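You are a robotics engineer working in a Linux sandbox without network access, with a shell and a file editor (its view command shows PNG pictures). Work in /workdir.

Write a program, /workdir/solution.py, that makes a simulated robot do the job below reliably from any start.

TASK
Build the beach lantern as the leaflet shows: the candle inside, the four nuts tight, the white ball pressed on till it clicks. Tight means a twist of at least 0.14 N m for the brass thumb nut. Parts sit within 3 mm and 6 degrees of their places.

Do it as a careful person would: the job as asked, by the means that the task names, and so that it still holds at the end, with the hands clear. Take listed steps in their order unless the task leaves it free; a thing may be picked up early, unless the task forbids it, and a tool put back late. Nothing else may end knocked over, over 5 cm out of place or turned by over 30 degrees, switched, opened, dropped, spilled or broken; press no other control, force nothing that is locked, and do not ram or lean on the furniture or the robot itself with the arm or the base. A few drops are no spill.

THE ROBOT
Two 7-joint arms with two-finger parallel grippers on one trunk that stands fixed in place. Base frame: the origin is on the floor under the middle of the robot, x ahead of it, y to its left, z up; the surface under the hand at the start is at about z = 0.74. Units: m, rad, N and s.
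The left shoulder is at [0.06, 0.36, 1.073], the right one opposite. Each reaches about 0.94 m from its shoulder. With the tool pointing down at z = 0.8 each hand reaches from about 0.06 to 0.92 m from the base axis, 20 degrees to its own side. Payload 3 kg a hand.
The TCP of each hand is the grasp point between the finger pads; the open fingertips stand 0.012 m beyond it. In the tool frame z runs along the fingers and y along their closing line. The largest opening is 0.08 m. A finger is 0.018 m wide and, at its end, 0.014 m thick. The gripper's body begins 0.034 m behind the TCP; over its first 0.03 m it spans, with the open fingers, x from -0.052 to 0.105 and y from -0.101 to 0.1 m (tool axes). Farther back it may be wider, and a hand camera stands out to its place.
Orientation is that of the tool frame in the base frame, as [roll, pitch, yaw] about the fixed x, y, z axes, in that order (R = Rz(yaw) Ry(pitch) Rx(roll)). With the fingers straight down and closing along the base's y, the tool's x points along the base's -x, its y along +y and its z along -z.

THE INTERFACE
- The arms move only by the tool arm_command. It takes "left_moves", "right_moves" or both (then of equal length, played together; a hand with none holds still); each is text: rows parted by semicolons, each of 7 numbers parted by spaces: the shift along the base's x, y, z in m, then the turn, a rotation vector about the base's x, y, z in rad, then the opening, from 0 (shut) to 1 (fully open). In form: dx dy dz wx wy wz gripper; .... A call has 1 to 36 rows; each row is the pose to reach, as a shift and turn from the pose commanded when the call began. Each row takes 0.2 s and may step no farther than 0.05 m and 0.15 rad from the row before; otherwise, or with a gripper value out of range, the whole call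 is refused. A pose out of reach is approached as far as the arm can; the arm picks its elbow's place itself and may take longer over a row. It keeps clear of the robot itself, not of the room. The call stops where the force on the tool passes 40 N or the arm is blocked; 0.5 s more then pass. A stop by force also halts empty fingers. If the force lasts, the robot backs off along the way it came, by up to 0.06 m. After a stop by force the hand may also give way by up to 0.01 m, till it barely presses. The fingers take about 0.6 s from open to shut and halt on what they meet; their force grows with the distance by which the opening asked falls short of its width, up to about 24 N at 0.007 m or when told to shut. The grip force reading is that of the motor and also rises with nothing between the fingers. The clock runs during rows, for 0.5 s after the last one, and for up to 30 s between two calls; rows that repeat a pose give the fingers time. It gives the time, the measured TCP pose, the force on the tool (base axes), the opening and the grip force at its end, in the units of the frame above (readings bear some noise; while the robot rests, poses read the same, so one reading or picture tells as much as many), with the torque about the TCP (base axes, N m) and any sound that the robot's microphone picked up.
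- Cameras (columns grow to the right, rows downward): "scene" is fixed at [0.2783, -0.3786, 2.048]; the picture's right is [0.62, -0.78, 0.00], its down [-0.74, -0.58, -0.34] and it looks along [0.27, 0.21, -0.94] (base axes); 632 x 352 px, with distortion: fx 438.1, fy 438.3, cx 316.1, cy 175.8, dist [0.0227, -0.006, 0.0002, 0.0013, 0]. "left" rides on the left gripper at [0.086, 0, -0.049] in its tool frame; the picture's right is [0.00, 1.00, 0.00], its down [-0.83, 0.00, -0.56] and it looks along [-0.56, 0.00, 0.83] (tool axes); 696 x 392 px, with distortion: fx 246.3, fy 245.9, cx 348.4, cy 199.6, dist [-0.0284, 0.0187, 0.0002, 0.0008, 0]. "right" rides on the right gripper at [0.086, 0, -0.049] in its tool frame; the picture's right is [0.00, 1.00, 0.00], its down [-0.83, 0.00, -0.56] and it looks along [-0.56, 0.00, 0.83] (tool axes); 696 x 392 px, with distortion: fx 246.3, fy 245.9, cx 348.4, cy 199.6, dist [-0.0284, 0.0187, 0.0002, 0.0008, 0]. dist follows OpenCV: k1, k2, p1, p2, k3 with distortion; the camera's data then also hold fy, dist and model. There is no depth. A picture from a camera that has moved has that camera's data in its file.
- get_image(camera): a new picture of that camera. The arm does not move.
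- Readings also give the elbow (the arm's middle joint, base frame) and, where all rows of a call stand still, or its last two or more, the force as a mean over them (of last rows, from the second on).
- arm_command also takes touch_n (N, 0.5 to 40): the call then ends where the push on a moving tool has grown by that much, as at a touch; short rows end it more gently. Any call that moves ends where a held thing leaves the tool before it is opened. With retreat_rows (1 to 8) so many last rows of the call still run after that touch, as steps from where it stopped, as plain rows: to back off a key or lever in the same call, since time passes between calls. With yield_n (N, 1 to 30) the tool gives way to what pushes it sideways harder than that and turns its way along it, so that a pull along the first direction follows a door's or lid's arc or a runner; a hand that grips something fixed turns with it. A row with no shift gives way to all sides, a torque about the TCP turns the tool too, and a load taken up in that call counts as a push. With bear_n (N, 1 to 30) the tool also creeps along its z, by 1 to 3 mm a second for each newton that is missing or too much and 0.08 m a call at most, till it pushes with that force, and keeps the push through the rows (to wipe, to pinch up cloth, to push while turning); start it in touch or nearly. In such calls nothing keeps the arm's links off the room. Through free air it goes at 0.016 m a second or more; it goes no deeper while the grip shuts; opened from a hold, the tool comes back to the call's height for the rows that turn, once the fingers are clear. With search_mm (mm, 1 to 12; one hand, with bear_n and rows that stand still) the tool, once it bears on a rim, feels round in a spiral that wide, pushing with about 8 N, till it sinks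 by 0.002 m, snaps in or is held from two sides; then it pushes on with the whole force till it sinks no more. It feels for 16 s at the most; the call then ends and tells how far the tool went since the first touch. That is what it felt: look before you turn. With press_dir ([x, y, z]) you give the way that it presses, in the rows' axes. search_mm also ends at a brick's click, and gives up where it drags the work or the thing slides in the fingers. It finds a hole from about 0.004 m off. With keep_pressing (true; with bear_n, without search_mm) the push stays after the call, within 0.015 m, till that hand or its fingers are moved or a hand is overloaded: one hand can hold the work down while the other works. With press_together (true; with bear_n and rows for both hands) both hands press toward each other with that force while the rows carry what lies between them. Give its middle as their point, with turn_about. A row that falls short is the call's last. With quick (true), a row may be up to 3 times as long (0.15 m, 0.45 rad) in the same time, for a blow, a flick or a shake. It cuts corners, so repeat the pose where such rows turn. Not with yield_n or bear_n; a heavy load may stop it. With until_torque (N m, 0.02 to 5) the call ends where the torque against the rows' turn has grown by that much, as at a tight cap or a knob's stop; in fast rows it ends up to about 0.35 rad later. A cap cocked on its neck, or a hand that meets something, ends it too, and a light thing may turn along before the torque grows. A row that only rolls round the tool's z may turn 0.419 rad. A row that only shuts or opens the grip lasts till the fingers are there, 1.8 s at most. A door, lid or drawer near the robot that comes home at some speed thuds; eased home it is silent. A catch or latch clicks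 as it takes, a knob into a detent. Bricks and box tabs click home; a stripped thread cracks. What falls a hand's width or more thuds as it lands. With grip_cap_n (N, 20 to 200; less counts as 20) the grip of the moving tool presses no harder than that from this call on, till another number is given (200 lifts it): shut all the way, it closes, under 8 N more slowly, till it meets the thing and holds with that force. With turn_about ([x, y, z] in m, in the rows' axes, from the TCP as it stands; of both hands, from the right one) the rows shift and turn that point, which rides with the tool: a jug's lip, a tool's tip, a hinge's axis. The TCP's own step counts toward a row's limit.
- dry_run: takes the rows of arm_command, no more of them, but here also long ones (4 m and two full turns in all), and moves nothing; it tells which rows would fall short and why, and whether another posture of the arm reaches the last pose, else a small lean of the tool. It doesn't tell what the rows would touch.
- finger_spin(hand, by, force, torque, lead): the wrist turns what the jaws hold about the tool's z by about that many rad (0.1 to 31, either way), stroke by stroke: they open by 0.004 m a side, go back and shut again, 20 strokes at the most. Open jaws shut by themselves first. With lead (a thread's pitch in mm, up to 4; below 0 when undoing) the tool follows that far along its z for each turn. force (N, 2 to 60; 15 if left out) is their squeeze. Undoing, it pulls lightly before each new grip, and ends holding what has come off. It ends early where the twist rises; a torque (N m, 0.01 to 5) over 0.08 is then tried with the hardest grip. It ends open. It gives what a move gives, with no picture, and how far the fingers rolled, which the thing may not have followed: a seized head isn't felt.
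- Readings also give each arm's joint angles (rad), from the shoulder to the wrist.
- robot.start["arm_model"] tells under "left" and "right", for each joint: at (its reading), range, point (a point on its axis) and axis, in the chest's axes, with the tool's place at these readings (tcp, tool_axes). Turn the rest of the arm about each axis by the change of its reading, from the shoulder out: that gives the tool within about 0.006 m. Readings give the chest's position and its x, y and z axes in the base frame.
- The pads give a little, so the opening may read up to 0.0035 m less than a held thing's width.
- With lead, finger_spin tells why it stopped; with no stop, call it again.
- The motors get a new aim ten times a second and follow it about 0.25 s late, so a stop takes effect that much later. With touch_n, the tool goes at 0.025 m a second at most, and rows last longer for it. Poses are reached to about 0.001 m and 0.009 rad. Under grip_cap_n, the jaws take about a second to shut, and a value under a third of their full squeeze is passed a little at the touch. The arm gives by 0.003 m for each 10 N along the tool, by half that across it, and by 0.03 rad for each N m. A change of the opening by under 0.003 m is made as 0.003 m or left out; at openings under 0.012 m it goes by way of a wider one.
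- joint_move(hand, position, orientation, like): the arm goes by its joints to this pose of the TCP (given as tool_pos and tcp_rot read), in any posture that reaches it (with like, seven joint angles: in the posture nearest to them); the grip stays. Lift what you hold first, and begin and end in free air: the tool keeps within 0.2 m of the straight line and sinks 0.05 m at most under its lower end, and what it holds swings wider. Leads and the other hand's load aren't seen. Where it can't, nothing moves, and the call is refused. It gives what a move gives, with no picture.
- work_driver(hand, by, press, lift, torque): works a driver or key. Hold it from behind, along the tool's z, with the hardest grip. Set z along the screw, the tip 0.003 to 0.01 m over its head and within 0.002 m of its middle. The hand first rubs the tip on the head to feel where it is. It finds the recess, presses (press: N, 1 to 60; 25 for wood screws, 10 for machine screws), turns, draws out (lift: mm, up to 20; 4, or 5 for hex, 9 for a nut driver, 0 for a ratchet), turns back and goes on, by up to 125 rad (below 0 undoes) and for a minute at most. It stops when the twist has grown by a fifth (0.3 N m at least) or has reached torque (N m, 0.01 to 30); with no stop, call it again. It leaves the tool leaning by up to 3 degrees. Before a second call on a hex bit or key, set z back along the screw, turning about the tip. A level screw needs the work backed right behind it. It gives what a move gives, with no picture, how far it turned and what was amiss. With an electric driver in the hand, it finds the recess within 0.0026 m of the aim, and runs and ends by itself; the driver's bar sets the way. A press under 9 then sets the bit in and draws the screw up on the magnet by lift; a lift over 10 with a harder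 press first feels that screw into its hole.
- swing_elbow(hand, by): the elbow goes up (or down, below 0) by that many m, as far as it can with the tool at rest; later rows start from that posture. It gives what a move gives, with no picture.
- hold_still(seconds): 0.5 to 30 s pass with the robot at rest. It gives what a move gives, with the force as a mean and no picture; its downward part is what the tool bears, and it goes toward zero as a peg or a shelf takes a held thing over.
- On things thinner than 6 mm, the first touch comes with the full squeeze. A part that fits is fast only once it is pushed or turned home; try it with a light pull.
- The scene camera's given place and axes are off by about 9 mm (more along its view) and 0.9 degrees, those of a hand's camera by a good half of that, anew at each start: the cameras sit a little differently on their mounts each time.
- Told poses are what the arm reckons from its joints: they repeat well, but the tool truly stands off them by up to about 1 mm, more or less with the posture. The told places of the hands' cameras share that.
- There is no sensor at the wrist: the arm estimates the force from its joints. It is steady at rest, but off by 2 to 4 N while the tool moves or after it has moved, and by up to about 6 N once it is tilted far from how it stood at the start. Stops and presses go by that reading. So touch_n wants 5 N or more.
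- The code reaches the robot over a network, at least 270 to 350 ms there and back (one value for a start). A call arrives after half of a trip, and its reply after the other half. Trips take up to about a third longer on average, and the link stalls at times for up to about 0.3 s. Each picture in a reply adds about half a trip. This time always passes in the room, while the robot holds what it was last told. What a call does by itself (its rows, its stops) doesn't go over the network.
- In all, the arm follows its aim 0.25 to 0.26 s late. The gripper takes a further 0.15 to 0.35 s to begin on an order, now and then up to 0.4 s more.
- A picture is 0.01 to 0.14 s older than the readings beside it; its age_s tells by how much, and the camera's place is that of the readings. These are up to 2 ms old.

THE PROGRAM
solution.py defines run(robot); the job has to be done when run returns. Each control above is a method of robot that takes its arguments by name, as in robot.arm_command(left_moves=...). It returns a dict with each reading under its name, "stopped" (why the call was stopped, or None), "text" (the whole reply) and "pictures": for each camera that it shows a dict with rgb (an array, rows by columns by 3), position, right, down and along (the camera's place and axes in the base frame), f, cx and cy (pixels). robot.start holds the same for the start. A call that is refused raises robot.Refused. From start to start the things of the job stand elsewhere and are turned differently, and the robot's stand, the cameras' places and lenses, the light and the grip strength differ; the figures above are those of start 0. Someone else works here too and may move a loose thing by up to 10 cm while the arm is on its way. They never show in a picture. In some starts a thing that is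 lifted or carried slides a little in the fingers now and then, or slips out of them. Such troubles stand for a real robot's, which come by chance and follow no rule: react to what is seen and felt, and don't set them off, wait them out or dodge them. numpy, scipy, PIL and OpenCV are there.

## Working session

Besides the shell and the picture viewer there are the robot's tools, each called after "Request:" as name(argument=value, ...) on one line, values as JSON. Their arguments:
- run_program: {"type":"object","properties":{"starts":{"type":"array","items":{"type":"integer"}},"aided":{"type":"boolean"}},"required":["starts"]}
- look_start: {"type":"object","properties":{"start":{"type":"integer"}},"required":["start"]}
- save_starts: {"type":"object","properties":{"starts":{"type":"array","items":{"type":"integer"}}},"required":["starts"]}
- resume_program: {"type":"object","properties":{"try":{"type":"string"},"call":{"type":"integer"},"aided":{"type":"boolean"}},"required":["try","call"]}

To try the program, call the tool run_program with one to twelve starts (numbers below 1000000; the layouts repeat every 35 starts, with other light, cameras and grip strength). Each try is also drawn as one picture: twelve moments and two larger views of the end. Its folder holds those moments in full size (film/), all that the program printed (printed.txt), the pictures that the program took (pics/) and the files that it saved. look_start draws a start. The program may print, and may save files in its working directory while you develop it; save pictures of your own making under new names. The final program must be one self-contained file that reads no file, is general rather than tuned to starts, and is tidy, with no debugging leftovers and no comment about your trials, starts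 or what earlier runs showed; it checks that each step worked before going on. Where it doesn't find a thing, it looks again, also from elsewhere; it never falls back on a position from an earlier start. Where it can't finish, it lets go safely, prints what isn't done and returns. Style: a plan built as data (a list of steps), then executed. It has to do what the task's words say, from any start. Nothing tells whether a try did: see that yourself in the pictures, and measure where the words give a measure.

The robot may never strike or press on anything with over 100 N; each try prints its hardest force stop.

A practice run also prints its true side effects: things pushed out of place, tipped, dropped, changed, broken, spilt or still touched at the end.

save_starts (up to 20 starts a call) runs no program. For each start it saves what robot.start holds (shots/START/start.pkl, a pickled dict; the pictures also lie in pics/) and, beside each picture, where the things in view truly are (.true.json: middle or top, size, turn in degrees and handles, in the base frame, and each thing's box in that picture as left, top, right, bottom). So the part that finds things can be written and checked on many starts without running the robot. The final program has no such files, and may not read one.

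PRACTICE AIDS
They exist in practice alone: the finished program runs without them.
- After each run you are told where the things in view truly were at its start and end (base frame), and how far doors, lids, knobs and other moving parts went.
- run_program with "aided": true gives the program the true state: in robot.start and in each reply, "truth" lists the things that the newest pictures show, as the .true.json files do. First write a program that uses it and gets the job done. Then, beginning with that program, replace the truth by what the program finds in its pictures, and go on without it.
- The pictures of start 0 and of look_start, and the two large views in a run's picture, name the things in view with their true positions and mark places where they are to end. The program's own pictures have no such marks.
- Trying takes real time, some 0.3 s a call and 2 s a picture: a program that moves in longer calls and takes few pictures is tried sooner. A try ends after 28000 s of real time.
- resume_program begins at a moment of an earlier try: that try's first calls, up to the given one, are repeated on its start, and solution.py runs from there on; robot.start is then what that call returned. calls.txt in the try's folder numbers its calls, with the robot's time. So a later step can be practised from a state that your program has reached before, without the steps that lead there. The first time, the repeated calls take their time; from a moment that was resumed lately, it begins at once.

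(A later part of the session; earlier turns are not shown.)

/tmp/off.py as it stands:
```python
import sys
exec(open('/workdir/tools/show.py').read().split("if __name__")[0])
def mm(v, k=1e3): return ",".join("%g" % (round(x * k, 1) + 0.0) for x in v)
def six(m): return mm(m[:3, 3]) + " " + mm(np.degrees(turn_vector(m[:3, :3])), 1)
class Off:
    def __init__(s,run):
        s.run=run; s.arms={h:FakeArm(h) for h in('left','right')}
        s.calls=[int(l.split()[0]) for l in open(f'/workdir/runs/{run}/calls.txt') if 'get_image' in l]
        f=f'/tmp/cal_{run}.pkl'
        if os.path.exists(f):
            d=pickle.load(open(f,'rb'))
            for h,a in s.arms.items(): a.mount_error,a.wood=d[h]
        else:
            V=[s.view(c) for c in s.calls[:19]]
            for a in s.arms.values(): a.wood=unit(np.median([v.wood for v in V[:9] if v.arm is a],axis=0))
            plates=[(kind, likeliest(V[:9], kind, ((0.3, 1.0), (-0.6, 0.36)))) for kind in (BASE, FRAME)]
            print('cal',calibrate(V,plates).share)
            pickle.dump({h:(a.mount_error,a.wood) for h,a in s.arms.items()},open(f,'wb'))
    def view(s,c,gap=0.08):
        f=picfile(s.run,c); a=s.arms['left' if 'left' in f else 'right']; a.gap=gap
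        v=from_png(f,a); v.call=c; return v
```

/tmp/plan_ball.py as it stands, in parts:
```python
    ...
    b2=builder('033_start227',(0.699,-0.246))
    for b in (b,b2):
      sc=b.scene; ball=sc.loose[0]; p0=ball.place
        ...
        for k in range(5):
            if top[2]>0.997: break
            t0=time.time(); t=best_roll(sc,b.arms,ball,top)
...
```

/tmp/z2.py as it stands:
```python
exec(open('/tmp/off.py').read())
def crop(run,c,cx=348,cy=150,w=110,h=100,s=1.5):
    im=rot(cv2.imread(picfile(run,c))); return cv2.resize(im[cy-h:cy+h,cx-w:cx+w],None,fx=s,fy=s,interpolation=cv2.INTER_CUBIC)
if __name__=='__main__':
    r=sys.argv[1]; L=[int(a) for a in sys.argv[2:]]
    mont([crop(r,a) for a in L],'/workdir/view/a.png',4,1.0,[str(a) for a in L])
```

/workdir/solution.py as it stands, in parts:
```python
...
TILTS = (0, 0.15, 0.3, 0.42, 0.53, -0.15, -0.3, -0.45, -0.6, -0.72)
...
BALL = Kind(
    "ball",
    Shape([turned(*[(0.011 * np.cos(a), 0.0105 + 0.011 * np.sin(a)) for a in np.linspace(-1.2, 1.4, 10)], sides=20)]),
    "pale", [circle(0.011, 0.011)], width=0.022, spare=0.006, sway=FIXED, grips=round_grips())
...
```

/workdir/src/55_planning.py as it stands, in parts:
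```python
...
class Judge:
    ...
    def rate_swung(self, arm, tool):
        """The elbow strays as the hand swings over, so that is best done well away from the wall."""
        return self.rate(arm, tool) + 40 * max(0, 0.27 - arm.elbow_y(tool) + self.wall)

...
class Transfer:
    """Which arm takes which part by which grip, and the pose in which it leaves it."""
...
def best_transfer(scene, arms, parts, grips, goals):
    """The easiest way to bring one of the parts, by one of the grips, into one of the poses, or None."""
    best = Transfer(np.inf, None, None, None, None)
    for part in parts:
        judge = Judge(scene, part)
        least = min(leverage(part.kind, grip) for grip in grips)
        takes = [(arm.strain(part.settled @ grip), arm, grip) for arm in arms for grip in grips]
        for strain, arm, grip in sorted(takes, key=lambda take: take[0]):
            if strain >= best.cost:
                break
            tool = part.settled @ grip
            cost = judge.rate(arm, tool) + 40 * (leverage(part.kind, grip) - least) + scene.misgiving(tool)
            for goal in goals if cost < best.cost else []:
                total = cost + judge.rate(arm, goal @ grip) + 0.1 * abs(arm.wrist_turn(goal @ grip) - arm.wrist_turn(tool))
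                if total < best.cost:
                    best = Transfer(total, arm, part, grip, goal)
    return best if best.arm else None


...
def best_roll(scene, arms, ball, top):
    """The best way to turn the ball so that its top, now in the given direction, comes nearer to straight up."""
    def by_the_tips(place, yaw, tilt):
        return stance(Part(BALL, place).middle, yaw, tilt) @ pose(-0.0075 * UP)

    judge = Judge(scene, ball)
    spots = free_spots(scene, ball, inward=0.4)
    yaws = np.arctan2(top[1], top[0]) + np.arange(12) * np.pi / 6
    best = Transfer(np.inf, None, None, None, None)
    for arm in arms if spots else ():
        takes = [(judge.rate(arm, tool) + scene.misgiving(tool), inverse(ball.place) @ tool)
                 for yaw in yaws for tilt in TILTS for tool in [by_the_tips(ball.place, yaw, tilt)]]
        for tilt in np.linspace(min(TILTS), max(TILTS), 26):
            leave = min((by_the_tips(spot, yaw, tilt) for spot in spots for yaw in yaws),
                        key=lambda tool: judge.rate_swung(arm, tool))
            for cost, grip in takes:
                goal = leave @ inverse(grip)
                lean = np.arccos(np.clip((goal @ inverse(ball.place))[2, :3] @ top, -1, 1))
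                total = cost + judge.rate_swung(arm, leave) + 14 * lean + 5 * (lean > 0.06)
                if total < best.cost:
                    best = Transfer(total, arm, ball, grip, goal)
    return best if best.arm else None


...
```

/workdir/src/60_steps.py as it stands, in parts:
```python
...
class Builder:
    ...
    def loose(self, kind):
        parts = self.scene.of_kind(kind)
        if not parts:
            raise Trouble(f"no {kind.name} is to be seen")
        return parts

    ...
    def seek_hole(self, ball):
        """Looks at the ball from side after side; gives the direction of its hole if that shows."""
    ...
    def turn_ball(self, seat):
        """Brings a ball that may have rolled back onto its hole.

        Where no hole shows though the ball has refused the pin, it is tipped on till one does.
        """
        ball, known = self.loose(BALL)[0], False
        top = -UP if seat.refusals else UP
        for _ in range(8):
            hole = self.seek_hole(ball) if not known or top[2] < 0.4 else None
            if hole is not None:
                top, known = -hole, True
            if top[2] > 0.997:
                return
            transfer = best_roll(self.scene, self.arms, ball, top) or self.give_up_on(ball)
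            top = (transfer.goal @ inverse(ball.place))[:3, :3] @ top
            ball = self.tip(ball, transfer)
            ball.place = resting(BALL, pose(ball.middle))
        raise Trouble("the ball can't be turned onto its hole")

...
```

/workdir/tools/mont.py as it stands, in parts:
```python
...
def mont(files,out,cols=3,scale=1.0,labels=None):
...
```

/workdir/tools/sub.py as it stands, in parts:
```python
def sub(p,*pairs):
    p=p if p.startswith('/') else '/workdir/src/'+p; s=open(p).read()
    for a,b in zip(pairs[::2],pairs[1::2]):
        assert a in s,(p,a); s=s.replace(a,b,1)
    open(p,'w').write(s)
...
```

Request:
run_program(starts=[0,4,7,19], aided=true)

```text
start 0: the program crashed; ended at 344 s after 137 calls; force stops 0; side effects: lantern knob on the floor; picture: runs/034_start0/film.png
truly, at the start (base frame, m): lantern base middle [0.628, -0.096, 0.809], turned -86.0 degrees; grooved post middle [0.66, 0.034, 0.802], turned -82.0 degrees; sea-glass pane middle [0.756, 0.054, 0.795], turned -3.0 degrees; grooved post middle [0.653, 0.083, 0.802], turned -82.0 degrees; sea-glass pane middle [0.759, 0.104, 0.795], turned -3.0 degrees; grooved post middle [0.646, 0.133, 0.802], turned -82.0 degrees; sea-glass pane middle [0.762, 0.154, 0.795], turned -3.0 degrees; grooved post middle [0.639, 0.182, 0.802], turned -82.0 degrees; sea-glass pane middle [0.765, 0.204, 0.795], turned -3.0 degrees; brass candle cup middle [0.486, -0.144, 0.749], turned 26.0 degrees; cream votive candle middle [0.489, -0.053, 0.769], turned -21.0 degrees; top frame middle [0.744, -0.299, 0.745], turned -102.0 degrees; copper hood middle [0.634, -0.442, 0.768], turned 156.0 degrees; brass thumb nut middle [0.604, 0.258, 0.746], turned -80.0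 degrees; brass thumb nut middle [0.81, -0.028, 0.746], turned 147.0 degrees; brass thumb nut middle [0.883, -0.343, 0.746], turned -138.0 degrees
truly, at the end (base frame, m): lantern base middle [0.628, -0.096, 0.809], turned -86.0 degrees; grooved post middle [0.66, 0.034, 0.802], turned -82.0 degrees; sea-glass pane middle [0.756, 0.054, 0.795], turned -3.0 degrees; grooved post middle [0.653, 0.083, 0.802], turned -82.0 degrees; sea-glass pane middle [0.759, 0.104, 0.795], turned -3.0 degrees; grooved post middle [0.646, 0.133, 0.802], turned -82.0 degrees; sea-glass pane middle [0.762, 0.154, 0.795], turned -3.0 degrees; grooved post middle [0.639, 0.182, 0.802], turned -82.0 degrees; sea-glass pane middle [0.765, 0.204, 0.795], turned -3.0 degrees; brass candle cup middle [0.486, -0.144, 0.749], turned 26.0 degrees; cream votive candle middle [0.489, -0.053, 0.769], turned -21.0 degrees; top frame middle [0.744, -0.299, 0.745], turned -102.0 degrees; copper hood middle [0.634, -0.442, 0.768], turned 156.0 degrees; brass thumb nut middle [0.604, 0.258, 0.746], turned -80.0 degrees; brass thumb nut middle [0.81, -0.028, 0.746], turned 147.0 degrees; brass thumb nut middle [0.883, -0.343, 0.746], turned -138.0 degrees
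Could not turn: no ball is to be seen.
Could not turn: no ball is to be seen.
Could not turn: no ball is to be seen.
Traceback (most recent call last):
  File "solution.py", line 2372, in run
    _run(Counted(robot))
    ~~~~^^^^^^^^^^^^^^^^
  File "solution.py", line 2153, in run
    carry_out(robot, builder, *steps[-1])
    ~~~~~~~~~^^^^^^^^^^^^^^^^^^^^^^^^^^^^
  File "solution.py", line 2141, in carry_out
    action(builder, *arguments)
    ~~~~~~^^^^^^^^^^^^^^^^^^^^^
  File "solution.py", line 2343, in step
    action(b, *args)
    ~~~~~~^^^^^^^^^^
  File "solution.py", line 2211, in stop
    raise RuntimeError("end of the experiment")
RuntimeError: end of the experiment

start 4: the program crashed; ended at 411 s after 147 calls; force stops 0; side effects: none; picture: runs/034_start4/film.png
truly, at the start (base frame, m): lantern base middle [0.698, -0.035, 0.809], turned -96.0 degrees; grooved post middle [0.576, 0.085, 0.802], turned -116.0 degrees; sea-glass pane middle [0.789, 0.136, 0.795], turned -10.0 degrees; grooved post middle [0.598, 0.13, 0.802], turned -116.0 degrees; sea-glass pane middle [0.798, 0.185, 0.795], turned -10.0 degrees; grooved post middle [0.62, 0.174, 0.802], turned -116.0 degrees; sea-glass pane middle [0.807, 0.234, 0.795], turned -10.0 degrees; grooved post middle [0.642, 0.219, 0.802], turned -116.0 degrees; sea-glass pane middle [0.816, 0.283, 0.795], turned -10.0 degrees; brass candle cup middle [0.657, -0.415, 0.749], turned -174.0 degrees; cream votive candle middle [0.569, -0.072, 0.769], turned -168.0 degrees; top frame middle [0.8, -0.258, 0.745], turned -89.0 degrees; copper hood middle [0.935, -0.382, 0.768], turned 146.0 degrees; brass thumb nut middle [0.654, -0.209, 0.746], turned -91.0 degrees; brass thumb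 nut middle [0.64, -0.27, 0.746], turned 129.0 degrees; brass thumb nut middle [0.507, -0.264, 0.746], turned 54.0 degrees
truly, at the end (base frame, m): lantern base middle [0.698, -0.035, 0.809], turned -96.0 degrees; grooved post middle [0.576, 0.085, 0.802], turned -116.0 degrees; sea-glass pane middle [0.789, 0.136, 0.795], turned -10.0 degrees; grooved post middle [0.598, 0.13, 0.802], turned -116.0 degrees; sea-glass pane middle [0.798, 0.185, 0.795], turned -10.0 degrees; grooved post middle [0.62, 0.174, 0.802], turned -116.0 degrees; sea-glass pane middle [0.807, 0.234, 0.795], turned -10.0 degrees; grooved post middle [0.642, 0.219, 0.802], turned -116.0 degrees; sea-glass pane middle [0.816, 0.283, 0.795], turned -10.0 degrees; brass candle cup middle [0.657, -0.415, 0.749], turned -174.0 degrees; cream votive candle middle [0.569, -0.072, 0.769], turned -168.0 degrees; top frame middle [0.8, -0.258, 0.745], turned -89.0 degrees; copper hood middle [0.935, -0.382, 0.768], turned 146.0 degrees; brass thumb nut middle [0.654, -0.209, 0.746], turned -91.0 degrees; brass thumb nut middle [0.64, -0.27, 0.746], turned 129.0 degrees; brass thumb nut middle [0.507, -0.264, 0.746], turned 54.0 degrees
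Traceback (most recent call last):
  File "solution.py", line 2372, in run
    _run(Counted(robot))
    ~~~~^^^^^^^^^^^^^^^^
  File "solution.py", line 2152, in run
    if not carry_out(robot, builder, *step):
           ~~~~~~~~~^^^^^^^^^^^^^^^^^^^^^^^
  File "solution.py", line 2141, in carry_out
    action(builder, *arguments)
    ~~~~~~^^^^^^^^^^^^^^^^^^^^^
  File "solution.py", line 2343, in step
    action(b, *args)
    ~~~~~~^^^^^^^^^^
  File "solution.py", line 2211, in stop
    raise RuntimeError("end of the experiment")
RuntimeError: end of the experiment

start 7: the program crashed; ended at 430 s after 158 calls; force stops 0; side effects: none; picture: runs/034_start7/film.png
truly, at the start (base frame, m): lantern base middle [0.701, -0.058, 0.809], turned -93.0 degrees; grooved post middle [0.505, 0.06, 0.802], turned -112.0 degrees; sea-glass pane middle [0.801, 0.082, 0.795], turned -2.0 degrees; grooved post middle [0.524, 0.106, 0.802], turned -112.0 degrees; sea-glass pane middle [0.802, 0.132, 0.795], turned -2.0 degrees; grooved post middle [0.542, 0.153, 0.802], turned -112.0 degrees; sea-glass pane middle [0.804, 0.182, 0.795], turned -2.0 degrees; grooved post middle [0.561, 0.199, 0.802], turned -112.0 degrees; sea-glass pane middle [0.806, 0.232, 0.795], turned -2.0 degrees; brass candle cup middle [0.791, -0.283, 0.749], turned 146.0 degrees; cream votive candle middle [0.51, -0.146, 0.769], turned 122.0 degrees; top frame middle [0.844, -0.416, 0.745], turned -106.0 degrees; copper hood middle [0.55, -0.441, 0.768], turned 165.0 degrees; brass thumb nut middle [0.554, -0.06, 0.746], turned 24.0 degrees; brass thumb nut middle [0.828, -0.09, 0.754], turned 91.0 degrees; brass thumb nut middle [0.706, 0.072, 0.746], turned -74.0 degrees
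truly, at the end (base frame, m): lantern base middle [0.701, -0.058, 0.809], turned -93.0 degrees; grooved post middle [0.505, 0.06, 0.802], turned -112.0 degrees; sea-glass pane middle [0.801, 0.082, 0.795], turned -2.0 degrees; grooved post middle [0.524, 0.106, 0.802], turned -112.0 degrees; sea-glass pane middle [0.802, 0.132, 0.795], turned -2.0 degrees; grooved post middle [0.542, 0.153, 0.802], turned -112.0 degrees; sea-glass pane middle [0.804, 0.182, 0.795], turned -2.0 degrees; grooved post middle [0.561, 0.199, 0.802], turned -112.0 degrees; sea-glass pane middle [0.806, 0.232, 0.795], turned -2.0 degrees; brass candle cup middle [0.791, -0.283, 0.749], turned 146.0 degrees; cream votive candle middle [0.51, -0.146, 0.769], turned 122.0 degrees; top frame middle [0.844, -0.416, 0.745], turned -106.0 degrees; copper hood middle [0.55, -0.441, 0.768], turned 165.0 degrees; brass thumb nut middle [0.554, -0.06, 0.746], turned 24.0 degrees; brass thumb nut middle [0.828, -0.09, 0.754], turned 91.0 degrees; brass thumb nut middle [0.706, 0.072, 0.746], turned -74.0 degrees
Could not upset: the ball is not where it was.
Could not turn: the right hand was stopped on its way.
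Traceback (most recent call last):
  File "solution.py", line 2372, in run
    _run(Counted(robot))
    ~~~~^^^^^^^^^^^^^^^^
  File "solution.py", line 2152, in run
    if not carry_out(robot, builder, *step):
           ~~~~~~~~~^^^^^^^^^^^^^^^^^^^^^^^
  File "solution.py", line 2141, in carry_out
    action(builder, *arguments)
    ~~~~~~^^^^^^^^^^^^^^^^^^^^^
  File "solution.py", line 2343, in step
    action(b, *args)
    ~~~~~~^^^^^^^^^^
  File "solution.py", line 2211, in stop
    raise RuntimeError("end of the experiment")
RuntimeError: end of the experiment

start 19: the program crashed; ended at 454 s after 162 calls; force stops 0; side effects: none; picture: runs/034_start19/film.png
truly, at the start (base frame, m): lantern base middle [0.69, -0.046, 0.809], turned -97.0 degrees; grooved post middle [0.554, 0.028, 0.802], turned -91.0 degrees; sea-glass pane middle [0.799, 0.095, 0.795], turned 2.0 degrees; grooved post middle [0.555, 0.078, 0.802], turned -91.0 degrees; sea-glass pane middle [0.797, 0.145, 0.795], turned 2.0 degrees; grooved post middle [0.556, 0.128, 0.802], turned -91.0 degrees; sea-glass pane middle [0.795, 0.195, 0.795], turned 2.0 degrees; grooved post middle [0.557, 0.178, 0.802], turned -91.0 degrees; sea-glass pane middle [0.793, 0.245, 0.795], turned 2.0 degrees; brass candle cup middle [0.548, -0.119, 0.749], turned 98.0 degrees; cream votive candle middle [0.549, -0.325, 0.769], turned -70.0 degrees; top frame middle [0.788, -0.237, 0.745], turned -90.0 degrees; copper hood middle [0.79, -0.412, 0.768], turned -124.0 degrees; brass thumb nut middle [0.697, 0.195, 0.746], turned -11.0 degrees; brass thumb nut middle [0.786, -0.227, 0.746], turned 162.0 degrees; brass thumb nut middle [0.525, -0.034, 0.746], turned 162.0 degrees
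truly, at the end (base frame, m): lantern base middle [0.69, -0.046, 0.809], turned -97.0 degrees; grooved post middle [0.554, 0.028, 0.802], turned -91.0 degrees; sea-glass pane middle [0.799, 0.095, 0.795], turned 2.0 degrees; grooved post middle [0.555, 0.078, 0.802], turned -91.0 degrees; sea-glass pane middle [0.797, 0.145, 0.795], turned 2.0 degrees; grooved post middle [0.556, 0.128, 0.802], turned -91.0 degrees; sea-glass pane middle [0.795, 0.195, 0.795], turned 2.0 degrees; grooved post middle [0.557, 0.178, 0.802], turned -91.0 degrees; sea-glass pane middle [0.793, 0.245, 0.795], turned 2.0 degrees; brass candle cup middle [0.548, -0.119, 0.749], turned 98.0 degrees; cream votive candle middle [0.549, -0.325, 0.769], turned -70.0 degrees; top frame middle [0.788, -0.237, 0.745], turned -90.0 degrees; copper hood middle [0.79, -0.412, 0.768], turned -124.0 degrees; brass thumb nut middle [0.697, 0.195, 0.746], turned -11.0 degrees; brass thumb nut middle [0.786, -0.227, 0.746], turned 162.0 degrees; brass thumb nut middle [0.525, -0.034, 0.746], turned 162.0 degrees
Could not turn: the fingers missed the ball.
Traceback (most recent call last):
  File "solution.py", line 2372, in run
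    _run(Counted(robot))
    ~~~~^^^^^^^^^^^^^^^^
  File "solution.py", line 2152, in run
    if not carry_out(robot, builder, *step):
           ~~~~~~~~~^^^^^^^^^^^^^^^^^^^^^^^
  File "solution.py", line 2141, in carry_out
    action(builder, *arguments)
    ~~~~~~^^^^^^^^^^^^^^^^^^^^^
  File "solution.py", line 2343, in step
    action(b, *args)
    ~~~~~~^^^^^^^^^^
  File "solution.py", line 2211, in stop
    raise RuntimeError("end of the experiment")
RuntimeError: end of the experiment
```

```bash
cd /workdir; cp /tmp/final_033.py solution.py; for s in 0 4 7 19; do echo "== $s"; grep -vE "\] f[0-9]+ |FOUND|found " runs/034_start$s/log.txt | cut -c1-190 | grep -vE "^ |Traceback" ; done
```

```text
== 0
[0 0] STEP 0 look
[50 86] STEP 1 upset
[50 86] names ['brass candle cup', 'brass thumb nut', 'copper hood', 'cream votive candle', 'grooved post', 'lantern base', 'sea-glass pane', 'top frame']
[50 86] ROLL right 2.03>1.16 782.5,-411.9,758 -0.1,0,-1 382.8,36,756.3 -0.4,-0.5,-0.8
[50 86] mode 2
[62 149] R  {} 383.5,35.8,886.6 F 0.7,-0.7,-1.3 gap 0.0343  {'heard': 'thud'}
[63 152] R  {} 383.5,35.8,886.6 F 0.9,-0.8,-1.3 gap 0.0343  {'heard': 'thud'}
[91 208] TRUE upset []
[91 208] STEP 2 turn
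[91 208] RAISED Trouble('no ball is to be seen')
[114 272] STEP 2 turn
[114 272] RAISED Trouble('no ball is to be seen')
[137 343] STEP 2 turn
[137 343] RAISED Trouble('no ball is to be seen')
[137 343] STEP 3 stop
RuntimeError: end of the experiment

== 4
[0 0] STEP 0 look
[48 85] STEP 1 upset
[48 85] names ['brass candle cup', 'brass thumb nut', 'copper hood', 'cream votive candle', 'grooved post', 'lantern base', 'sea-glass pane', 'top frame']
[48 85] ROLL right 0.69>0.34 567.8,-165.6,758 0,0,-1 442.7,42.6,757.1 -0.4,-0.3,-0.9
[48 85] mode 0
[62 155] R   442.5,43,758.3 F -1.2,-0.5,0.6 gap 0.0194 TOUCH 
[92 219] TRUE upset []
[92 219] STEP 2 turn
[94 244] hole 3.27 [-0.5  -0.4   0.77] off 0.14
[94 244] HOLE [-0.5004 -0.3974  0.7692]
[95 244] TRUE seek []
[95 244] ROLL right 2.45>1.31 459.9,53.1,757.5 -0.3,-0.3,-0.9 403.9,-56.9,756.3 -0.5,-0.4,-0.8
[107 287] R   403.1,-57.8,755.1 F -1.1,0.9,-0.4 gap 0.0199 TOUCH 
[113 301] hole 0.09 [-0.33 -0.92 -0.2 ] off 0.96
[117 316] hole 1.95 [ 0.74  0.68 -0.01] off 0.43
[117 316] HOLE [ 0.7355  0.6775 -0.0089]
[118 316] TRUE seek []
[118 316] ROLL left 1.56>0.31 399.8,-62.5,755.8 0.5,0.4,-0.8 402.6,-62.8,757.1 -0.3,0.4,-0.9
[131 366] L   403.7,-62.1,755.9 F 1.2,0.5,0.1 gap 0.0196 TOUCH 
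[133 370] ROLL left 0.31>0.01 400,-60,757.9 0,0,-1 381.6,-1.7,757.8 -0.2,0.2,-0.9
[144 406] L   383.1,-1.2,758.5 F -0.8,0.5,-0.4 gap 0.0196 TOUCH 
[147 411] TRUE end []
[147 411] STEP 3 stop
RuntimeError: end of the experiment

== 7
[0 0] STEP 0 look
[47 82] STEP 1 upset
[47 82] names ['brass candle cup', 'brass thumb nut', 'copper hood', 'cream votive candle', 'grooved post', 'lantern base', 'sea-glass pane', 'top frame']
[47 82] ROLL right 0.69>0.02 533.8,-350.9,757.6 0,0,-1 378.9,4.5,756.5 0.1,-0.6,-0.8
[47 82] mode 0
[51 124] RAISED Trouble('the ball is not where it was')
[76 176] STEP 1 upset
[77 176] TRUE upset []
[77 176] STEP 2 turn
[79 197] hole 0.37 [0.22 0.1  0.97] off 0.88
[81 203] hole 0.26 [ 0.05 -0.22  0.97] off 0.92
[83 209] hole 2.86 [ 0.46 -0.22  0.86] off 0.68
[83 209] HOLE [ 0.4625 -0.2203  0.8588]
[84 209] TRUE seek []
[84 209] ROLL right 2.60>1.64 598.9,-356.7,757.9 0.2,-0.2,-1 379.6,4.9,756.3 0.1,-0.7,-0.8
[91 235] R  {} 597.4,-356.5,929.6 F -0.8,-2.1,0.2 gap 0.0 stopped in row 10 (right hand): the held thing left the tool; the commanded pose is now the measured one {'heard': 'thud'}
[91 235] RAISED Trouble('the right hand was stopped on its way')
[117 287] STEP 2 turn
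[119 308] hole 0.05 [-0.08  0.01  1.  ] off 0.86
[121 314] hole 0.21 [-0.29 -0.06  0.95] off 0.61
[125 323] hole 0.30 [-0.55  0.06  0.83] off 0.78
[127 329] hole 1.92 [0.84 0.04 0.53] off 0.81
[127 329] HOLE [0.8446 0.0393 0.5339]
[128 329] TRUE seek []
[128 329] ROLL right 2.13>1.02 625.8,-242.6,757.5 0.4,-0.2,-0.9 379.8,4.9,756.3 0,-0.7,-0.8
[139 373] R   379.8,5.1,756.3 F 2.3,-0.1,3.8 gap 0.0202 TOUCH 
[141 377] ROLL left 1.02>0.01 382.3,-3.6,756.6 -0.3,0.5,-0.8 381.7,-82.6,757.5 -0.2,0.4,-0.9
[155 426] L   381.1,-82.9,757.4 F -0.3,-1.2,0.2 gap 0.0197 TOUCH 
[158 430] TRUE end []
[158 430] STEP 3 stop
RuntimeError: end of the experiment

== 19
[0 0] STEP 0 look
[47 83] STEP 1 upset
[47 83] names ['brass candle cup', 'brass thumb nut', 'copper hood', 'cream votive candle', 'grooved post', 'lantern base', 'sea-glass pane', 'top frame']
[47 83] ROLL right 2.03>1.31 610.6,-266.4,757.9 0,0,-1 402.6,-73.8,756.3 -0.4,-0.6,-0.8
[47 83] mode 1
[59 146] R   402.8,-74.4,758.6 F 0.6,0.2,1.9 gap 0.0202 TOUCH 
[87 203] TRUE upset []
[87 203] STEP 2 turn
[89 229] hole 1.16 [-0.48 -0.88  0.05] off 0.72
[89 229] HOLE [-0.4776 -0.8771  0.0504]
[90 229] TRUE seek []
[90 229] ROLL right 1.62>0.37 402.6,-68.2,757 -0.2,-0.4,-0.9 402.4,-73.7,756.3 -0.3,-0.6,-0.8
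[104 279] R   402.7,-74.3,756 F -0.6,1.2,1.6 gap 0.0196 TOUCH 
[106 283] ROLL right 0.37>0.00 400,-78,757.9 0,0,-1 401.3,44.4,757.7 -0.2,-0.3,-0.9
[114 307] RAISED Trouble('the fingers missed the ball')
[139 359] STEP 2 turn
[141 389] hole 0.13 [-0.65  0.02  0.76] off 0.91
[146 405] hole 0.33 [ 0.74  0.24 -0.63] off 1.05
[151 424] hole 0.13 [0.87 0.27 0.42] off 1.01
[156 441] hole 0.19 [ 0.86  0.44 -0.27] off 1.01
[158 447] hole 0.12 [-0.19  0.11  0.98] off 0.66
[160 452] hole 0.29 [-0.76 -0.35 -0.55] off 1.06
[160 452] HOLE None
[161 452] TRUE seek []
[162 452] TRUE end []
[162 452] STEP 3 stop
RuntimeError: end of the experiment
```

```bash
cd /workdir; for s in 4 19 7; do echo "== $s"; grep -E "\] f[0-9]+ ball|FOUND|ROLL|TOUCH|HOLE" runs/034_start$s/log.txt | sed -E 's/FOUND.*(ball[^ ]*).*/FOUND \1/' | cut -c1-130; done; cat > /tmp/z3.py <<'EOF'
exec(open('/tmp/z2.py').read().split("if __name__=='__main__':\n    r=")[0])
ims=[];L=[]
for a in sys.argv[1:]:
    if '_' in a: r=a; calls=[int(l.split()[0]) for l in open(f'/workdir/runs/{r}/calls.txt') if 'get_image' in l]; continue
    lo,hi=map(int,a.split('-'))
    for c in calls:
        if lo<=c<=hi: ims.append(crop(r,c,w=80,h=90,s=1.35)); L.append(r[-2:]+':'+str(c))
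mont(ims,'/workdir/view/a.png',6,1.0,L)
EOF
python3 /tmp/z3.py 034_start19 88-113 140-161 034_start4 93-140
```

```text
== 4
[48 85] FOUND ball:568,-166
[48 85] ROLL right 0.69>0.34 567.8,-165.6,758 0,0,-1 442.7,42.6,757.1 -0.4,-0.3,-0.9
[53 128] f0 ball 568.5,-166.4,739.8 y0.0 d1.1 sh 1.00 30
[55 131] f1 ball 568.6,-166.4,739.4 y0.0 d0.1 sh 0.93 58
[62 155] R   442.5,43,758.3 F -1.2,-0.5,0.6 gap 0.0194 TOUCH 
[91 219] FOUND ball:458,52
[94 244] f2 ball 457.5,51.2,740 y-0.0 d1.2 sh 0.97 29
[94 244] HOLE [-0.5004 -0.3974  0.7692]
[95 244] ROLL right 2.45>1.31 459.9,53.1,757.5 -0.3,-0.3,-0.9 403.9,-56.9,756.3 -0.5,-0.4,-0.8
[98 261] f3 ball 458.8,52.5,740 y0.0 d1.8 sh 0.91 29
[100 265] f4 ball 458.3,52.1,739.1 y-0.0 d0.6 sh 0.76 56
[107 287] R   403.1,-57.8,755.1 F -1.1,0.9,-0.4 gap 0.0199 TOUCH 
[113 301] f5 ball 401.6,-61.7,739.8 y-0.0 d2.4 sh 0.93 28
[117 316] f6 ball 403.4,-59.1,739.5 y-0.0 d3.2 sh 1.00 36
[117 316] HOLE [ 0.7355  0.6775 -0.0089]
[118 316] ROLL left 1.56>0.31 399.8,-62.5,755.8 0.5,0.4,-0.8 402.6,-62.8,757.1 -0.3,0.4,-0.9
[123 343] f7 ball 401.2,-61.7,739.5 y-0.0 d3.4 sh 0.95 21
[125 347] f8 ball 401.4,-61.6,739.4 y-0.0 d0.2 sh 0.91 40
[131 366] L   403.7,-62.1,755.9 F 1.2,0.5,0.1 gap 0.0196 TOUCH 
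[133 370] ROLL left 0.31>0.01 400,-60,757.9 0,0,-1 381.6,-1.7,757.8 -0.2,0.2,-0.9
[136 386] f9 ball 400.7,-59.4,739.7 y0.0 d0.9 sh 1.00 30
[138 390] f10 ball 400.6,-59.5,739.5 y0.0 d0.1 sh 0.97 63
[144 406] L   383.1,-1.2,758.5 F -0.8,0.5,-0.4 gap 0.0196 TOUCH 
== 19
[47 83] FOUND ball:611,-266
[47 83] ROLL right 2.03>1.31 610.6,-266.4,757.9 0,0,-1 402.6,-73.8,756.3 -0.4,-0.6,-0.8
[51 125] f0 ball 608.7,-266.4,739.6 y-0.0 d1.8 sh 0.87 26
[53 128] f1 ball 608.9,-266.5,739.5 y-0.0 d0.2 sh 0.90 53
[59 146] R   402.8,-74.4,758.6 F 0.6,0.2,1.9 gap 0.0202 TOUCH 
[86 203] FOUND ball:403,-71
[89 229] f2 ball 400.8,-71.6,739.8 y-0.0 d2.5 sh 0.93 28
[89 229] HOLE [-0.4776 -0.8771  0.0504]
[90 229] ROLL right 1.62>0.37 402.6,-68.2,757 -0.2,-0.4,-0.9 402.4,-73.7,756.3 -0.3,-0.6,-0.8
[95 252] f3 ball 402.8,-69.5,739.7 y0.0 d2.9 sh 0.91 31
[97 256] f4 ball 402.2,-70.5,738.9 y-0.0 d1.2 sh 0.87 65
[104 279] R   402.7,-74.3,756 F -0.6,1.2,1.6 gap 0.0196 TOUCH 
[106 283] ROLL right 0.37>0.00 400,-78,757.9 0,0,-1 401.3,44.4,757.7 -0.2,-0.3,-0.9
[110 299] f5 ball 398.1,-78.7,739.7 y-0.0 d2.0 sh 0.40 12
[112 303] f6 ball 397.3,-78.4,739.8 y-0.0 d0.8 sh 0.57 33
[139 359] FOUND ball:468,-65
[141 389] f7 ball 466.2,-66.3,739.7 y-0.0 d1.7 sh 0.97 29
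[146 405] f8 ball 469.3,-63.9,739.2 y-0.0 d3.9 sh 0.97 37
[151 424] f9 ball 468.4,-65.9,739.3 y-0.0 d2.2 sh 0.97 33
[156 441] f10 ball 468.7,-65.2,739.3 y-0.0 d0.8 sh 0.89 34
[158 447] f11 ball 468.4,-65.1,739.4 y-0.0 d0.3 sh 1.00 34
[160 452] f12 ball 467.5,-65.2,739.2 y-0.0 d0.9 sh 0.97 33
[160 452] HOLE None
== 7
[47 82] FOUND ball:534,-351
[47 82] ROLL right 0.69>0.02 533.8,-350.9,757.6 0,0,-1 378.9,4.5,756.5 0.1,-0.6,-0.8
[51 124] f0 ball 532.3,-349.8,739.4 y0.0 d1.8 sh 0.17 5
[76 176] FOUND ball:600,-358
[79 197] f1 ball 599.9,-358.8,740 y0.0 d0.7 sh 0.94 32
[81 203] f2 ball 600.3,-358.6,740 y0.0 d0.5 sh 0.79 27
[83 209] f3 ball 600.1,-358.6,740.1 y-0.0 d0.2 sh 0.97 33
[83 209] HOLE [ 0.4625 -0.2203  0.8588]
[84 209] ROLL right 2.60>1.64 598.9,-356.7,757.9 0.2,-0.2,-1 379.6,4.9,756.3 0.1,-0.7,-0.8
[86 224] f4 ball 600,-358.3,740.1 y-0.0 d0.3 sh 1.00 30
[88 228] f5 ball 599.9,-358.3,740.2 y-0.0 d0.1 sh 0.86 61
[117 287] FOUND ball:629,-243
[119 308] f6 ball 628.4,-243.5,740.2 y-0.0 d0.8 sh 0.88 30
[121 314] f7 ball 628.7,-243.4,740.4 y0.0 d0.3 sh 1.00 34
[125 323] f8 ball 628.6,-243.7,740.4 y-0.0 d0.3 sh 0.94 32
[127 329] f9 ball 629.1,-244.3,740.4 y0.0 d0.9 sh 0.95 36
[127 329] HOLE [0.8446 0.0393 0.5339]
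[128 329] ROLL right 2.13>1.02 625.8,-242.6,757.5 0.4,-0.2,-0.9 379.8,4.9,756.3 0,-0.7,-0.8
[131 347] f10 ball 628,-243.3,740.2 y0.0 d1.6 sh 0.91 31
[133 351] f11 ball 628.2,-243.3,740.1 y0.0 d0.2 sh 0.92 66
[139 373] R   379.8,5.1,756.3 F 2.3,-0.1,3.8 gap 0.0202 TOUCH 
[141 377] ROLL left 1.02>0.01 382.3,-3.6,756.6 -0.3,0.5,-0.8 381.7,-82.6,757.5 -0.2,0.4,-0.9
[146 399] f12 ball 382.9,-0.5,739.7 y-0.0 d3.0 sh 0.83 20
[148 402] f13 ball 383.1,-0.4,739.5 y0.0 d0.2 sh 0.77 40
[155 426] L   381.1,-82.9,757.4 F -0.3,-1.2,0.2 gap 0.0197 TOUCH 
```

View /workdir/view/a.png

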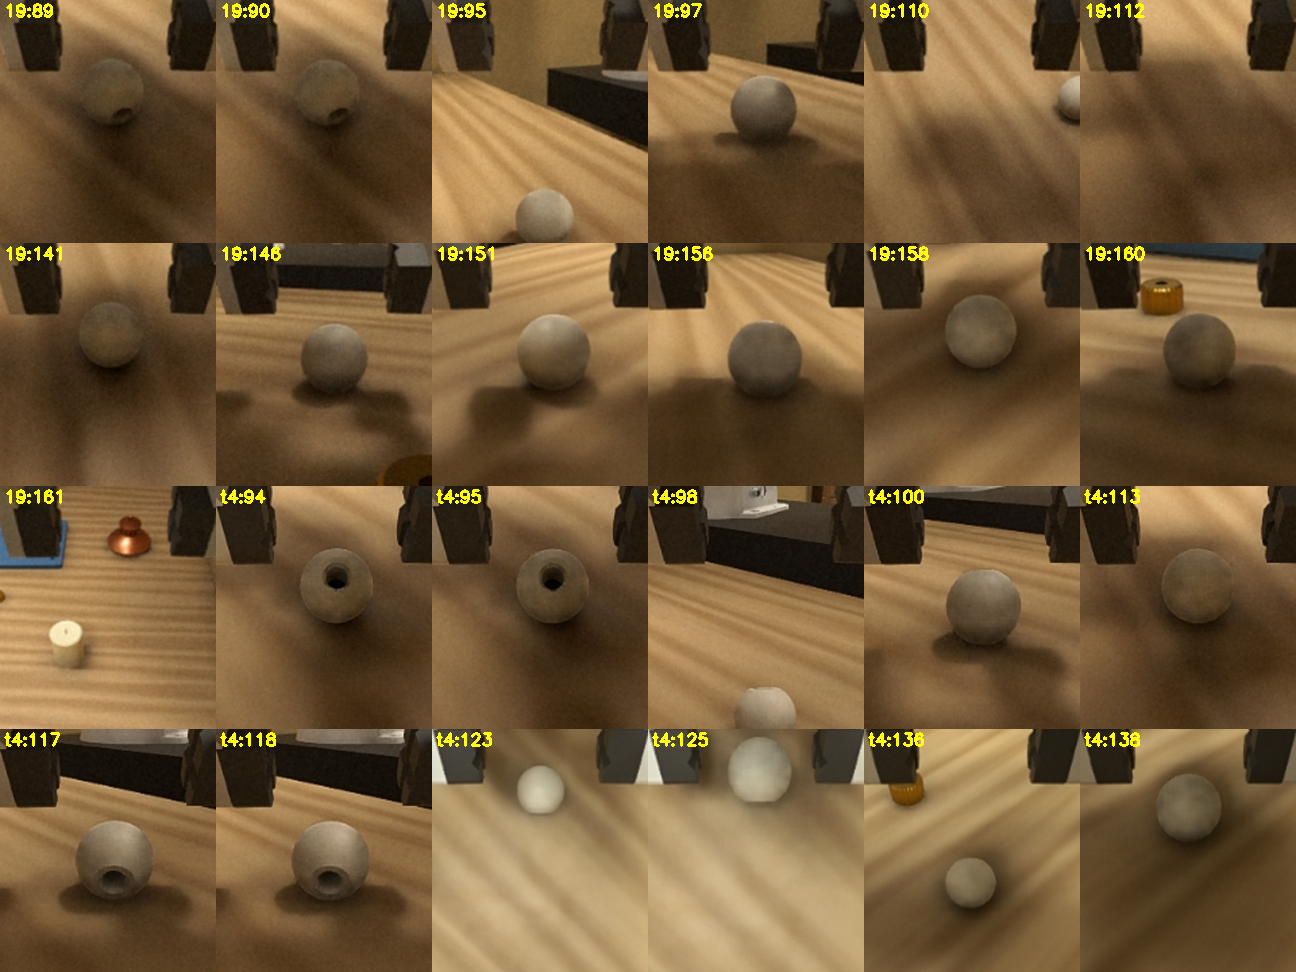

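```bash
cd /workdir; cat > /tmp/edit3.py <<'EOF'
exec(open('/workdir/tools/sub.py').read())
sub('55_planning.py',
'''    """The best way to turn the ball so that its top, now in the given direction, comes nearer to straight up."""
''','''    """The best way to turn the ball so that its top, now in the given direction, comes nearer to straight up.

    From a slight lean it drops onto the flat round its hole, but from a little more it rolls away.
    """
''',
'''    best = Transfer(np.inf, None, None, None, None)
    for arm in arms if spots else ():''','''    tilts = np.linspace(-0.77, 0.54, 16)
    best = Transfer(np.inf, None, None, None, None)
    for arm in arms if spots else ():''',
'for yaw in yaws for tilt in TILTS for tool in [by_the_tips','for yaw in yaws for tilt in tilts for tool in [by_the_tips',
'for tilt in np.linspace(min(TILTS), max(TILTS), 26):','for tilt in tilts:',
'''                total = cost + judge.rate_swung(arm, leave) + 14 * lean + 5 * (lean > 0.06)
''','''                total = (cost + judge.rate_swung(arm, leave)
                         + np.interp(lean, (0, 0.25, 0.36, 0.4, 0.9, 1, np.pi), (0, 4, 15, 26, 26, 18, 48)))
''')
sub('60_steps.py','''        ball, known = self.loose(BALL)[0], False
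''','''        ball = self.loose(BALL)[0]
''','''            hole = self.seek_hole(ball) if not known or top[2] < 0.4 else None
            if hole is not None:
                top, known = -hole, True
            if top[2] > 0.997:
''','''            hole = self.seek_hole(ball)
            if hole is not None:
                top = -hole
            elif top[2] > 0.92:
''')
sub('/tmp/plan_ball.py','top[2]>0.997','top[2]>0.92','for b in (b,b2):','for b in (b2,):')
EOF
python3 /tmp/edit3.py; (timeout 200 python3 /tmp/plan_ball.py > /tmp/pb.out 2>&1 &); for r in runs/033_start* runs/034_start*; do a=$(stat -c %y $r/solution.py | cut -c12-19); p=$(ls -tr $r/pics | head -1); q=$(ls -t $r/pics | head -1); echo $r $a $(stat -c %w $r | cut -c12-19) first $(stat -c %y $r/pics/$p | cut -c12-19) last $(stat -c %y $r/pics/$q | cut -c12-19) $(stat -c %y $r/calls.txt | cut -c12-19) $(tail -1 $r/calls.txt); done; diff -r /tmp/src_033 src | head -220
```

```text
runs/033_start215 01:57:20 01:57:20 first 00:00:00 last 00:00:00 00:00:00 1034 2872.2 s arm_command
runs/033_start220 01:57:02 01:57:02 first 00:00:00 last 00:00:00 00:00:00 569 1803.8 s arm_command
runs/033_start221 01:57:18 01:57:18 first 00:00:00 last 00:00:00 00:00:00 637 1867.2 s arm_command
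runs/033_start222 01:57:01 01:57:01 first 00:00:00 last 00:00:00 00:00:00 673 2053.1 s arm_command
runs/033_start223 01:57:19 01:57:19 first 00:00:00 last 00:00:00 00:00:00 574 1756.1 s arm_command
runs/033_start224 01:56:45 01:56:45 first 00:00:00 last 00:00:00 00:00:00 588 1843.8 s arm_command
runs/033_start225 01:56:44 01:56:44 first 00:00:00 last 00:00:00 00:00:00 589 1857.4 s arm_command
runs/033_start226 01:57:02 01:57:02 first 00:00:00 last 00:00:00 00:00:00 730 2177.0 s arm_command
runs/033_start227 01:56:44 01:56:44 first 00:00:00 last 00:00:00 00:00:00 889 2617.0 s arm_command
runs/033_start228 01:57:18 01:57:18 first 00:00:00 last 00:00:00 00:00:00 645 1985.4 s arm_command
runs/033_start229 01:57:00 01:57:00 first 00:00:00 last 00:00:00 00:00:00 1508 3510.6 s arm_command
runs/033_start241 01:56:44 01:56:44 first 00:00:00 last 00:00:00 00:00:00 852 2513.5 s arm_command
runs/034_start0 05:22:06 05:22:06 first 00:00:00 last 00:00:00 00:00:00 137 343.5 s get_image
runs/034_start19 05:22:05 05:22:05 first 00:00:00 last 00:00:00 00:00:00 162 453.4 s get_image
runs/034_start4 05:22:05 05:22:05 first 00:00:00 last 00:00:00 00:00:00 147 411.0 s get_image
runs/034_start7 05:22:05 05:22:05 first 00:00:00 last 00:00:00 00:00:00 158 430.1 s get_image
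diff -r /tmp/src_033/10_geometry.py src/10_geometry.py
19a20,24
> def turn_onto(direction):
>     """The least turn that brings the z axis into a direction."""
>     return turn(np.arccos(np.clip(direction[2], -1, 1)) * heading(np.arctan2(direction[1], direction[0]) + QUARTER))
> 
> 
diff -r /tmp/src_033/35_search.py src/35_search.py
168a169,182
> def find_hole(view, middle):
>     """How much darker than its surroundings the likeliest hole on a ball looks, and where it points."""
>     frame = pose(middle, turn_onto(unit(view.camera[:3, 3] - middle)))
>     tilts = grid(0, (-1.2, 1.2), (-1.2, 1.2), 0.04).reshape(-1, 3)
>     turns = turn(tilts[np.linalg.norm(tilts, axis=1) < 1.1])
> 
>     def brightness(angle):
>         rings = BALL.width / 2 * circle(np.sin(angle), np.cos(angle), sides=12) @ turns.swapaxes(1, 2)
>         return np.log(sample(view.light, view.project(carry(frame, rings)), cv2.INTER_CUBIC).sum(axis=-1).clip(0.003))
> 
>     scores = np.sort(brightness(0.38))[:, 1:6].mean(axis=1) - (brightness(0.07) + brightness(0.17)).mean(axis=1) / 2
>     return scores.max(), frame[:3, :3] @ turns[scores.argmax(), :, 2]
> 
> 
diff -r /tmp/src_033/55_planning.py src/55_planning.py
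31a32,35
>     def rate_swung(self, arm, tool):
>         """The elbow strays as the hand swings over, so that is best done well away from the wall."""
>         return self.rate(arm, tool) + 40 * max(0, 0.27 - arm.elbow_y(tool) + self.wall)
> 
95,96c99
<     Failing that, it is laid on its side somewhere else. The elbow strays as the hand swings,
<     so that is done well away from the wall.
---
>     Failing that, it is laid on its side somewhere else.
116,117c119
<                     total = (cost + penalty + 150 * drop + judge.rate(arm, tool)
<                              + 40 * max(0, 0.27 - arm.elbow_y(tool) + judge.wall))
---
>                     total = cost + penalty + 150 * drop + judge.rate_swung(arm, tool)
122a125,166
> def best_roll(scene, arms, ball, top):
>     """The best way to turn the ball so that its top, now in the given direction, comes nearer to straight up.
> 
>     From a slight lean it drops onto the flat round its hole, but from a little more it rolls away.
>     """
>     def by_the_tips(place, yaw, tilt):
>         return stance(Part(BALL, place).middle, yaw, tilt) @ pose(-0.0075 * UP)
> 
>     judge = Judge(scene, ball)
>     spots = free_spots(scene, ball, inward=0.4)
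>     yaws = np.arctan2(top[1], top[0]) + np.arange(12) * np.pi / 6
>     tilts = np.linspace(-0.77, 0.54, 16)
>     best = Transfer(np.inf, None, None, None, None)
>     for arm in arms if spots else ():
>         takes = [(judge.rate(arm, tool) + scene.misgiving(tool), inverse(ball.place) @ tool)
>                  for yaw in yaws for tilt in tilts for tool in [by_the_tips(ball.place, yaw, tilt)]]
>         for tilt in tilts:
>             leave = min((by_the_tips(spot, yaw, tilt) for spot in spots for yaw in yaws),
>                         key=lambda tool: judge.rate_swung(arm, tool))
>             for cost, grip in takes:
>                 goal = leave @ inverse(grip)
>                 lean = np.arccos(np.clip((goal @ inverse(ball.place))[2, :3] @ top, -1, 1))
>                 total = (cost + judge.rate_swung(arm, leave)
>                          + np.interp(lean, (0, 0.25, 0.36, 0.4, 0.9, 1, np.pi), (0, 4, 15, 26, 26, 18, 48)))
>                 if total < best.cost:
>                     best = Transfer(total, arm, ball, grip, goal)
>     return best if best.arm else None
> 
> 
> def viewpoints(scene, arms, ball):
>     """Arms and tool poses just over a ball that show it from different sides, and from low down if they can."""
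>     judge = Judge(scene, ball)
>     options = [(judge.rate(arm, tool) - 6 * tilt, yaw, arm, shifted(tool, 0.022 * UP))
>                for yaw in np.arange(24) * np.pi / 12 for tilt in (0, 0.3, 0.42) for arm in arms
>                for tool in [stance(ball.place[:3, 3] + lowest_grip(tilt) * UP, yaw, tilt)]]
>     chosen = []
>     for cost, yaw, arm, tool in sorted(options, key=lambda option: option[0]):
>         if cost < np.inf and all(abs(wrapped(yaw - other)) > 1 for other, *_ in chosen):
>             chosen.append((yaw, arm, tool))
>     return sorted((view[1:] for view in chosen), key=lambda view: (view[0].side, view[0].wrist_turn(view[1])))
> 
> 
174a219,235
> 
> 
> def best_tow(scene, arms, part):
>     """The nut by which to pull the lantern away from a part, and the shift, which is straight out from its middle."""
>     away = unit((scene.origin - part.place)[:3, 3] * (1, 1, 0))
>     others = Clutter(scene.fixtures + [body for other in scene.loose if other is not part for body in other.bodies()])
>     footprint = Clutter(fixed_together(BASE.shape.solids[:1]))
>     tows = []
>     for nut, length in itertools.product([nut for nut in scene.lantern if nut.kind is NUT], (0.08, 0.06, 0.04)):
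>         shift = length * unit((nut.place - scene.origin)[:3, 3] * (1, 1, 0))
>         site = shifted(scene.origin, shift)
>         strain = max(min(arm.strain(stance(point + ROD_TOP * UP)) for arm in arms)
>                      for point in (nut.place[:3, 3] * (1, 1, 0) + shift + TABLE * UP, site[:3, 3]))
>         if (shift @ away > 0.015 and strain < np.inf and others.room(footprint, site) > 0.01
>                 and carry(site, square(0.063, 0))[:, 0].min() > scene.bounds[0][0] + 0.02):
>             tows.append((strain - 100 * shift @ away, nut, shift))
>     return min(tows, key=lambda tow: tow[0])[1:] if tows else None
diff -r /tmp/src_033/60_steps.py src/60_steps.py
17a18
> HOLE_CONTRAST = 0.5
33a35
>     tries: int = 0              # how often its step was begun
231a234,250
>     def give_up_on(self, part):
>         """Ends the try at a part that is out of reach; the lantern is first pulled away, if it is in the way."""
>         scene = self.scene
>         tow = scene.lantern and apart(part.place, scene.origin) < 0.14 and best_tow(scene, self.arms, part)
>         if tow:
>             nut, shift = tow
>             arm = self.hover(Seat(NUT, inverse(scene.origin) @ nut.place, ROD_TOP, (), part=nut), NUT_GRIP, NUT.opening)
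>             start = arm.tool
>             arm.set_fingers(0)
>             # With its leading corner lifted, the lantern trails along instead of tipping.
>             for offset in (0.003 * UP, shift + 0.003 * UP, shift):
>                 if arm.feel(shifted(start, offset), force=15):
>                     break
>             scene.move_lantern(pose((arm.tool - start)[:3, 3] * (1, 1, 0)))
>             arm.set_fingers(NUT.opening)
>         raise Trouble(f"the {part.kind.name} can't be reached")
> 
239c258
<             raise Trouble(f"the {part.kind.name} can't be reached")
---
>             self.give_up_on(part)
255a275,284
>     def tip(self, part, transfer):
>         """Tips a toppled part toward its foot, and gives it as it is left."""
>         arm, leave = transfer.arm, transfer.goal @ transfer.grip
>         part.place = transfer.part.place
>         self.pick(replace(transfer, part=part))
>         self.rise(arm)
>         along = upright(*leave[:2, 3], arm.tool[2, 3], arm.azimuth(leave) - arm.azimuth(arm.tool))
>         self.travel(arm, along @ pose(rotation=untilted(arm.tool)[:3, :3]))
>         return self.set_down(arm, leave)
> 
259,268c288
<             transfer = best_righting(self.scene, self.arms, part)
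<             if transfer is None:
<                 raise Trouble(f"the toppled {part.kind.name} can't be reached")
<             arm, leave = transfer.arm, transfer.goal @ transfer.grip
<             part.place = transfer.part.place
<             self.pick(replace(transfer, part=part))
<             self.rise(arm)
<             along = upright(*leave[:2, 3], arm.tool[2, 3], arm.azimuth(leave) - arm.azimuth(arm.tool))
<             self.travel(arm, along @ pose(rotation=untilted(arm.tool)[:3, :3]))
<             self.set_down(arm, leave)
---
>             self.tip(part, best_righting(self.scene, self.arms, part) or self.give_up_on(part))
270a291,324
>     def seek_hole(self, ball):
>         """Looks at the ball from side after side; gives the direction of its hole if that shows."""
>         best, hole = HOLE_CONTRAST, None
>         for arm, tool in viewpoints(self.scene, self.arms, ball):
>             arm.opening = BALL.opening
>             self.travel(arm, tool)
>             view = arm.look()
>             self.confirm([view], ball)
>             contrast, direction = find_hole(view, ball.middle)
>             if contrast > best:
>                 best, hole = contrast, direction
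>             if best > 1.8 * HOLE_CONTRAST:
>                 break
>         return hole
> 
>     def turn_ball(self, seat):
>         """Brings a ball that may have rolled back onto its hole.
> 
>         Where no hole shows though the ball has refused the pin, it is tipped on till one does.
>         """
>         ball = self.loose(BALL)[0]
>         top = -UP if seat.refusals else UP
>         for _ in range(8):
>             hole = self.seek_hole(ball)
>             if hole is not None:
>                 top = -hole
>             elif top[2] > 0.92:
>                 return
>             transfer = best_roll(self.scene, self.arms, ball, top) or self.give_up_on(ball)
>             top = (transfer.goal @ inverse(ball.place))[:3, :3] @ top
>             ball = self.tip(ball, transfer)
>             ball.place = resting(BALL, pose(ball.middle))
>         raise Trouble("the ball can't be turned onto its hole")
> 
404a459,464
> 
>     def set_ball(self, seat):
>         seat.tries += 1
>         if seat.tries > 1 and not self.in_hand() and not self.is_filled(seat):
>             self.turn_ball(seat)
>         self.insert(seat)
diff -r /tmp/src_033/90_run.py src/90_run.py
34c34
<         ("set the ball on the hood's pin", Builder.insert, ball),
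---
>         ("set the ball on the hood's pin", Builder.set_ball, ball),
```

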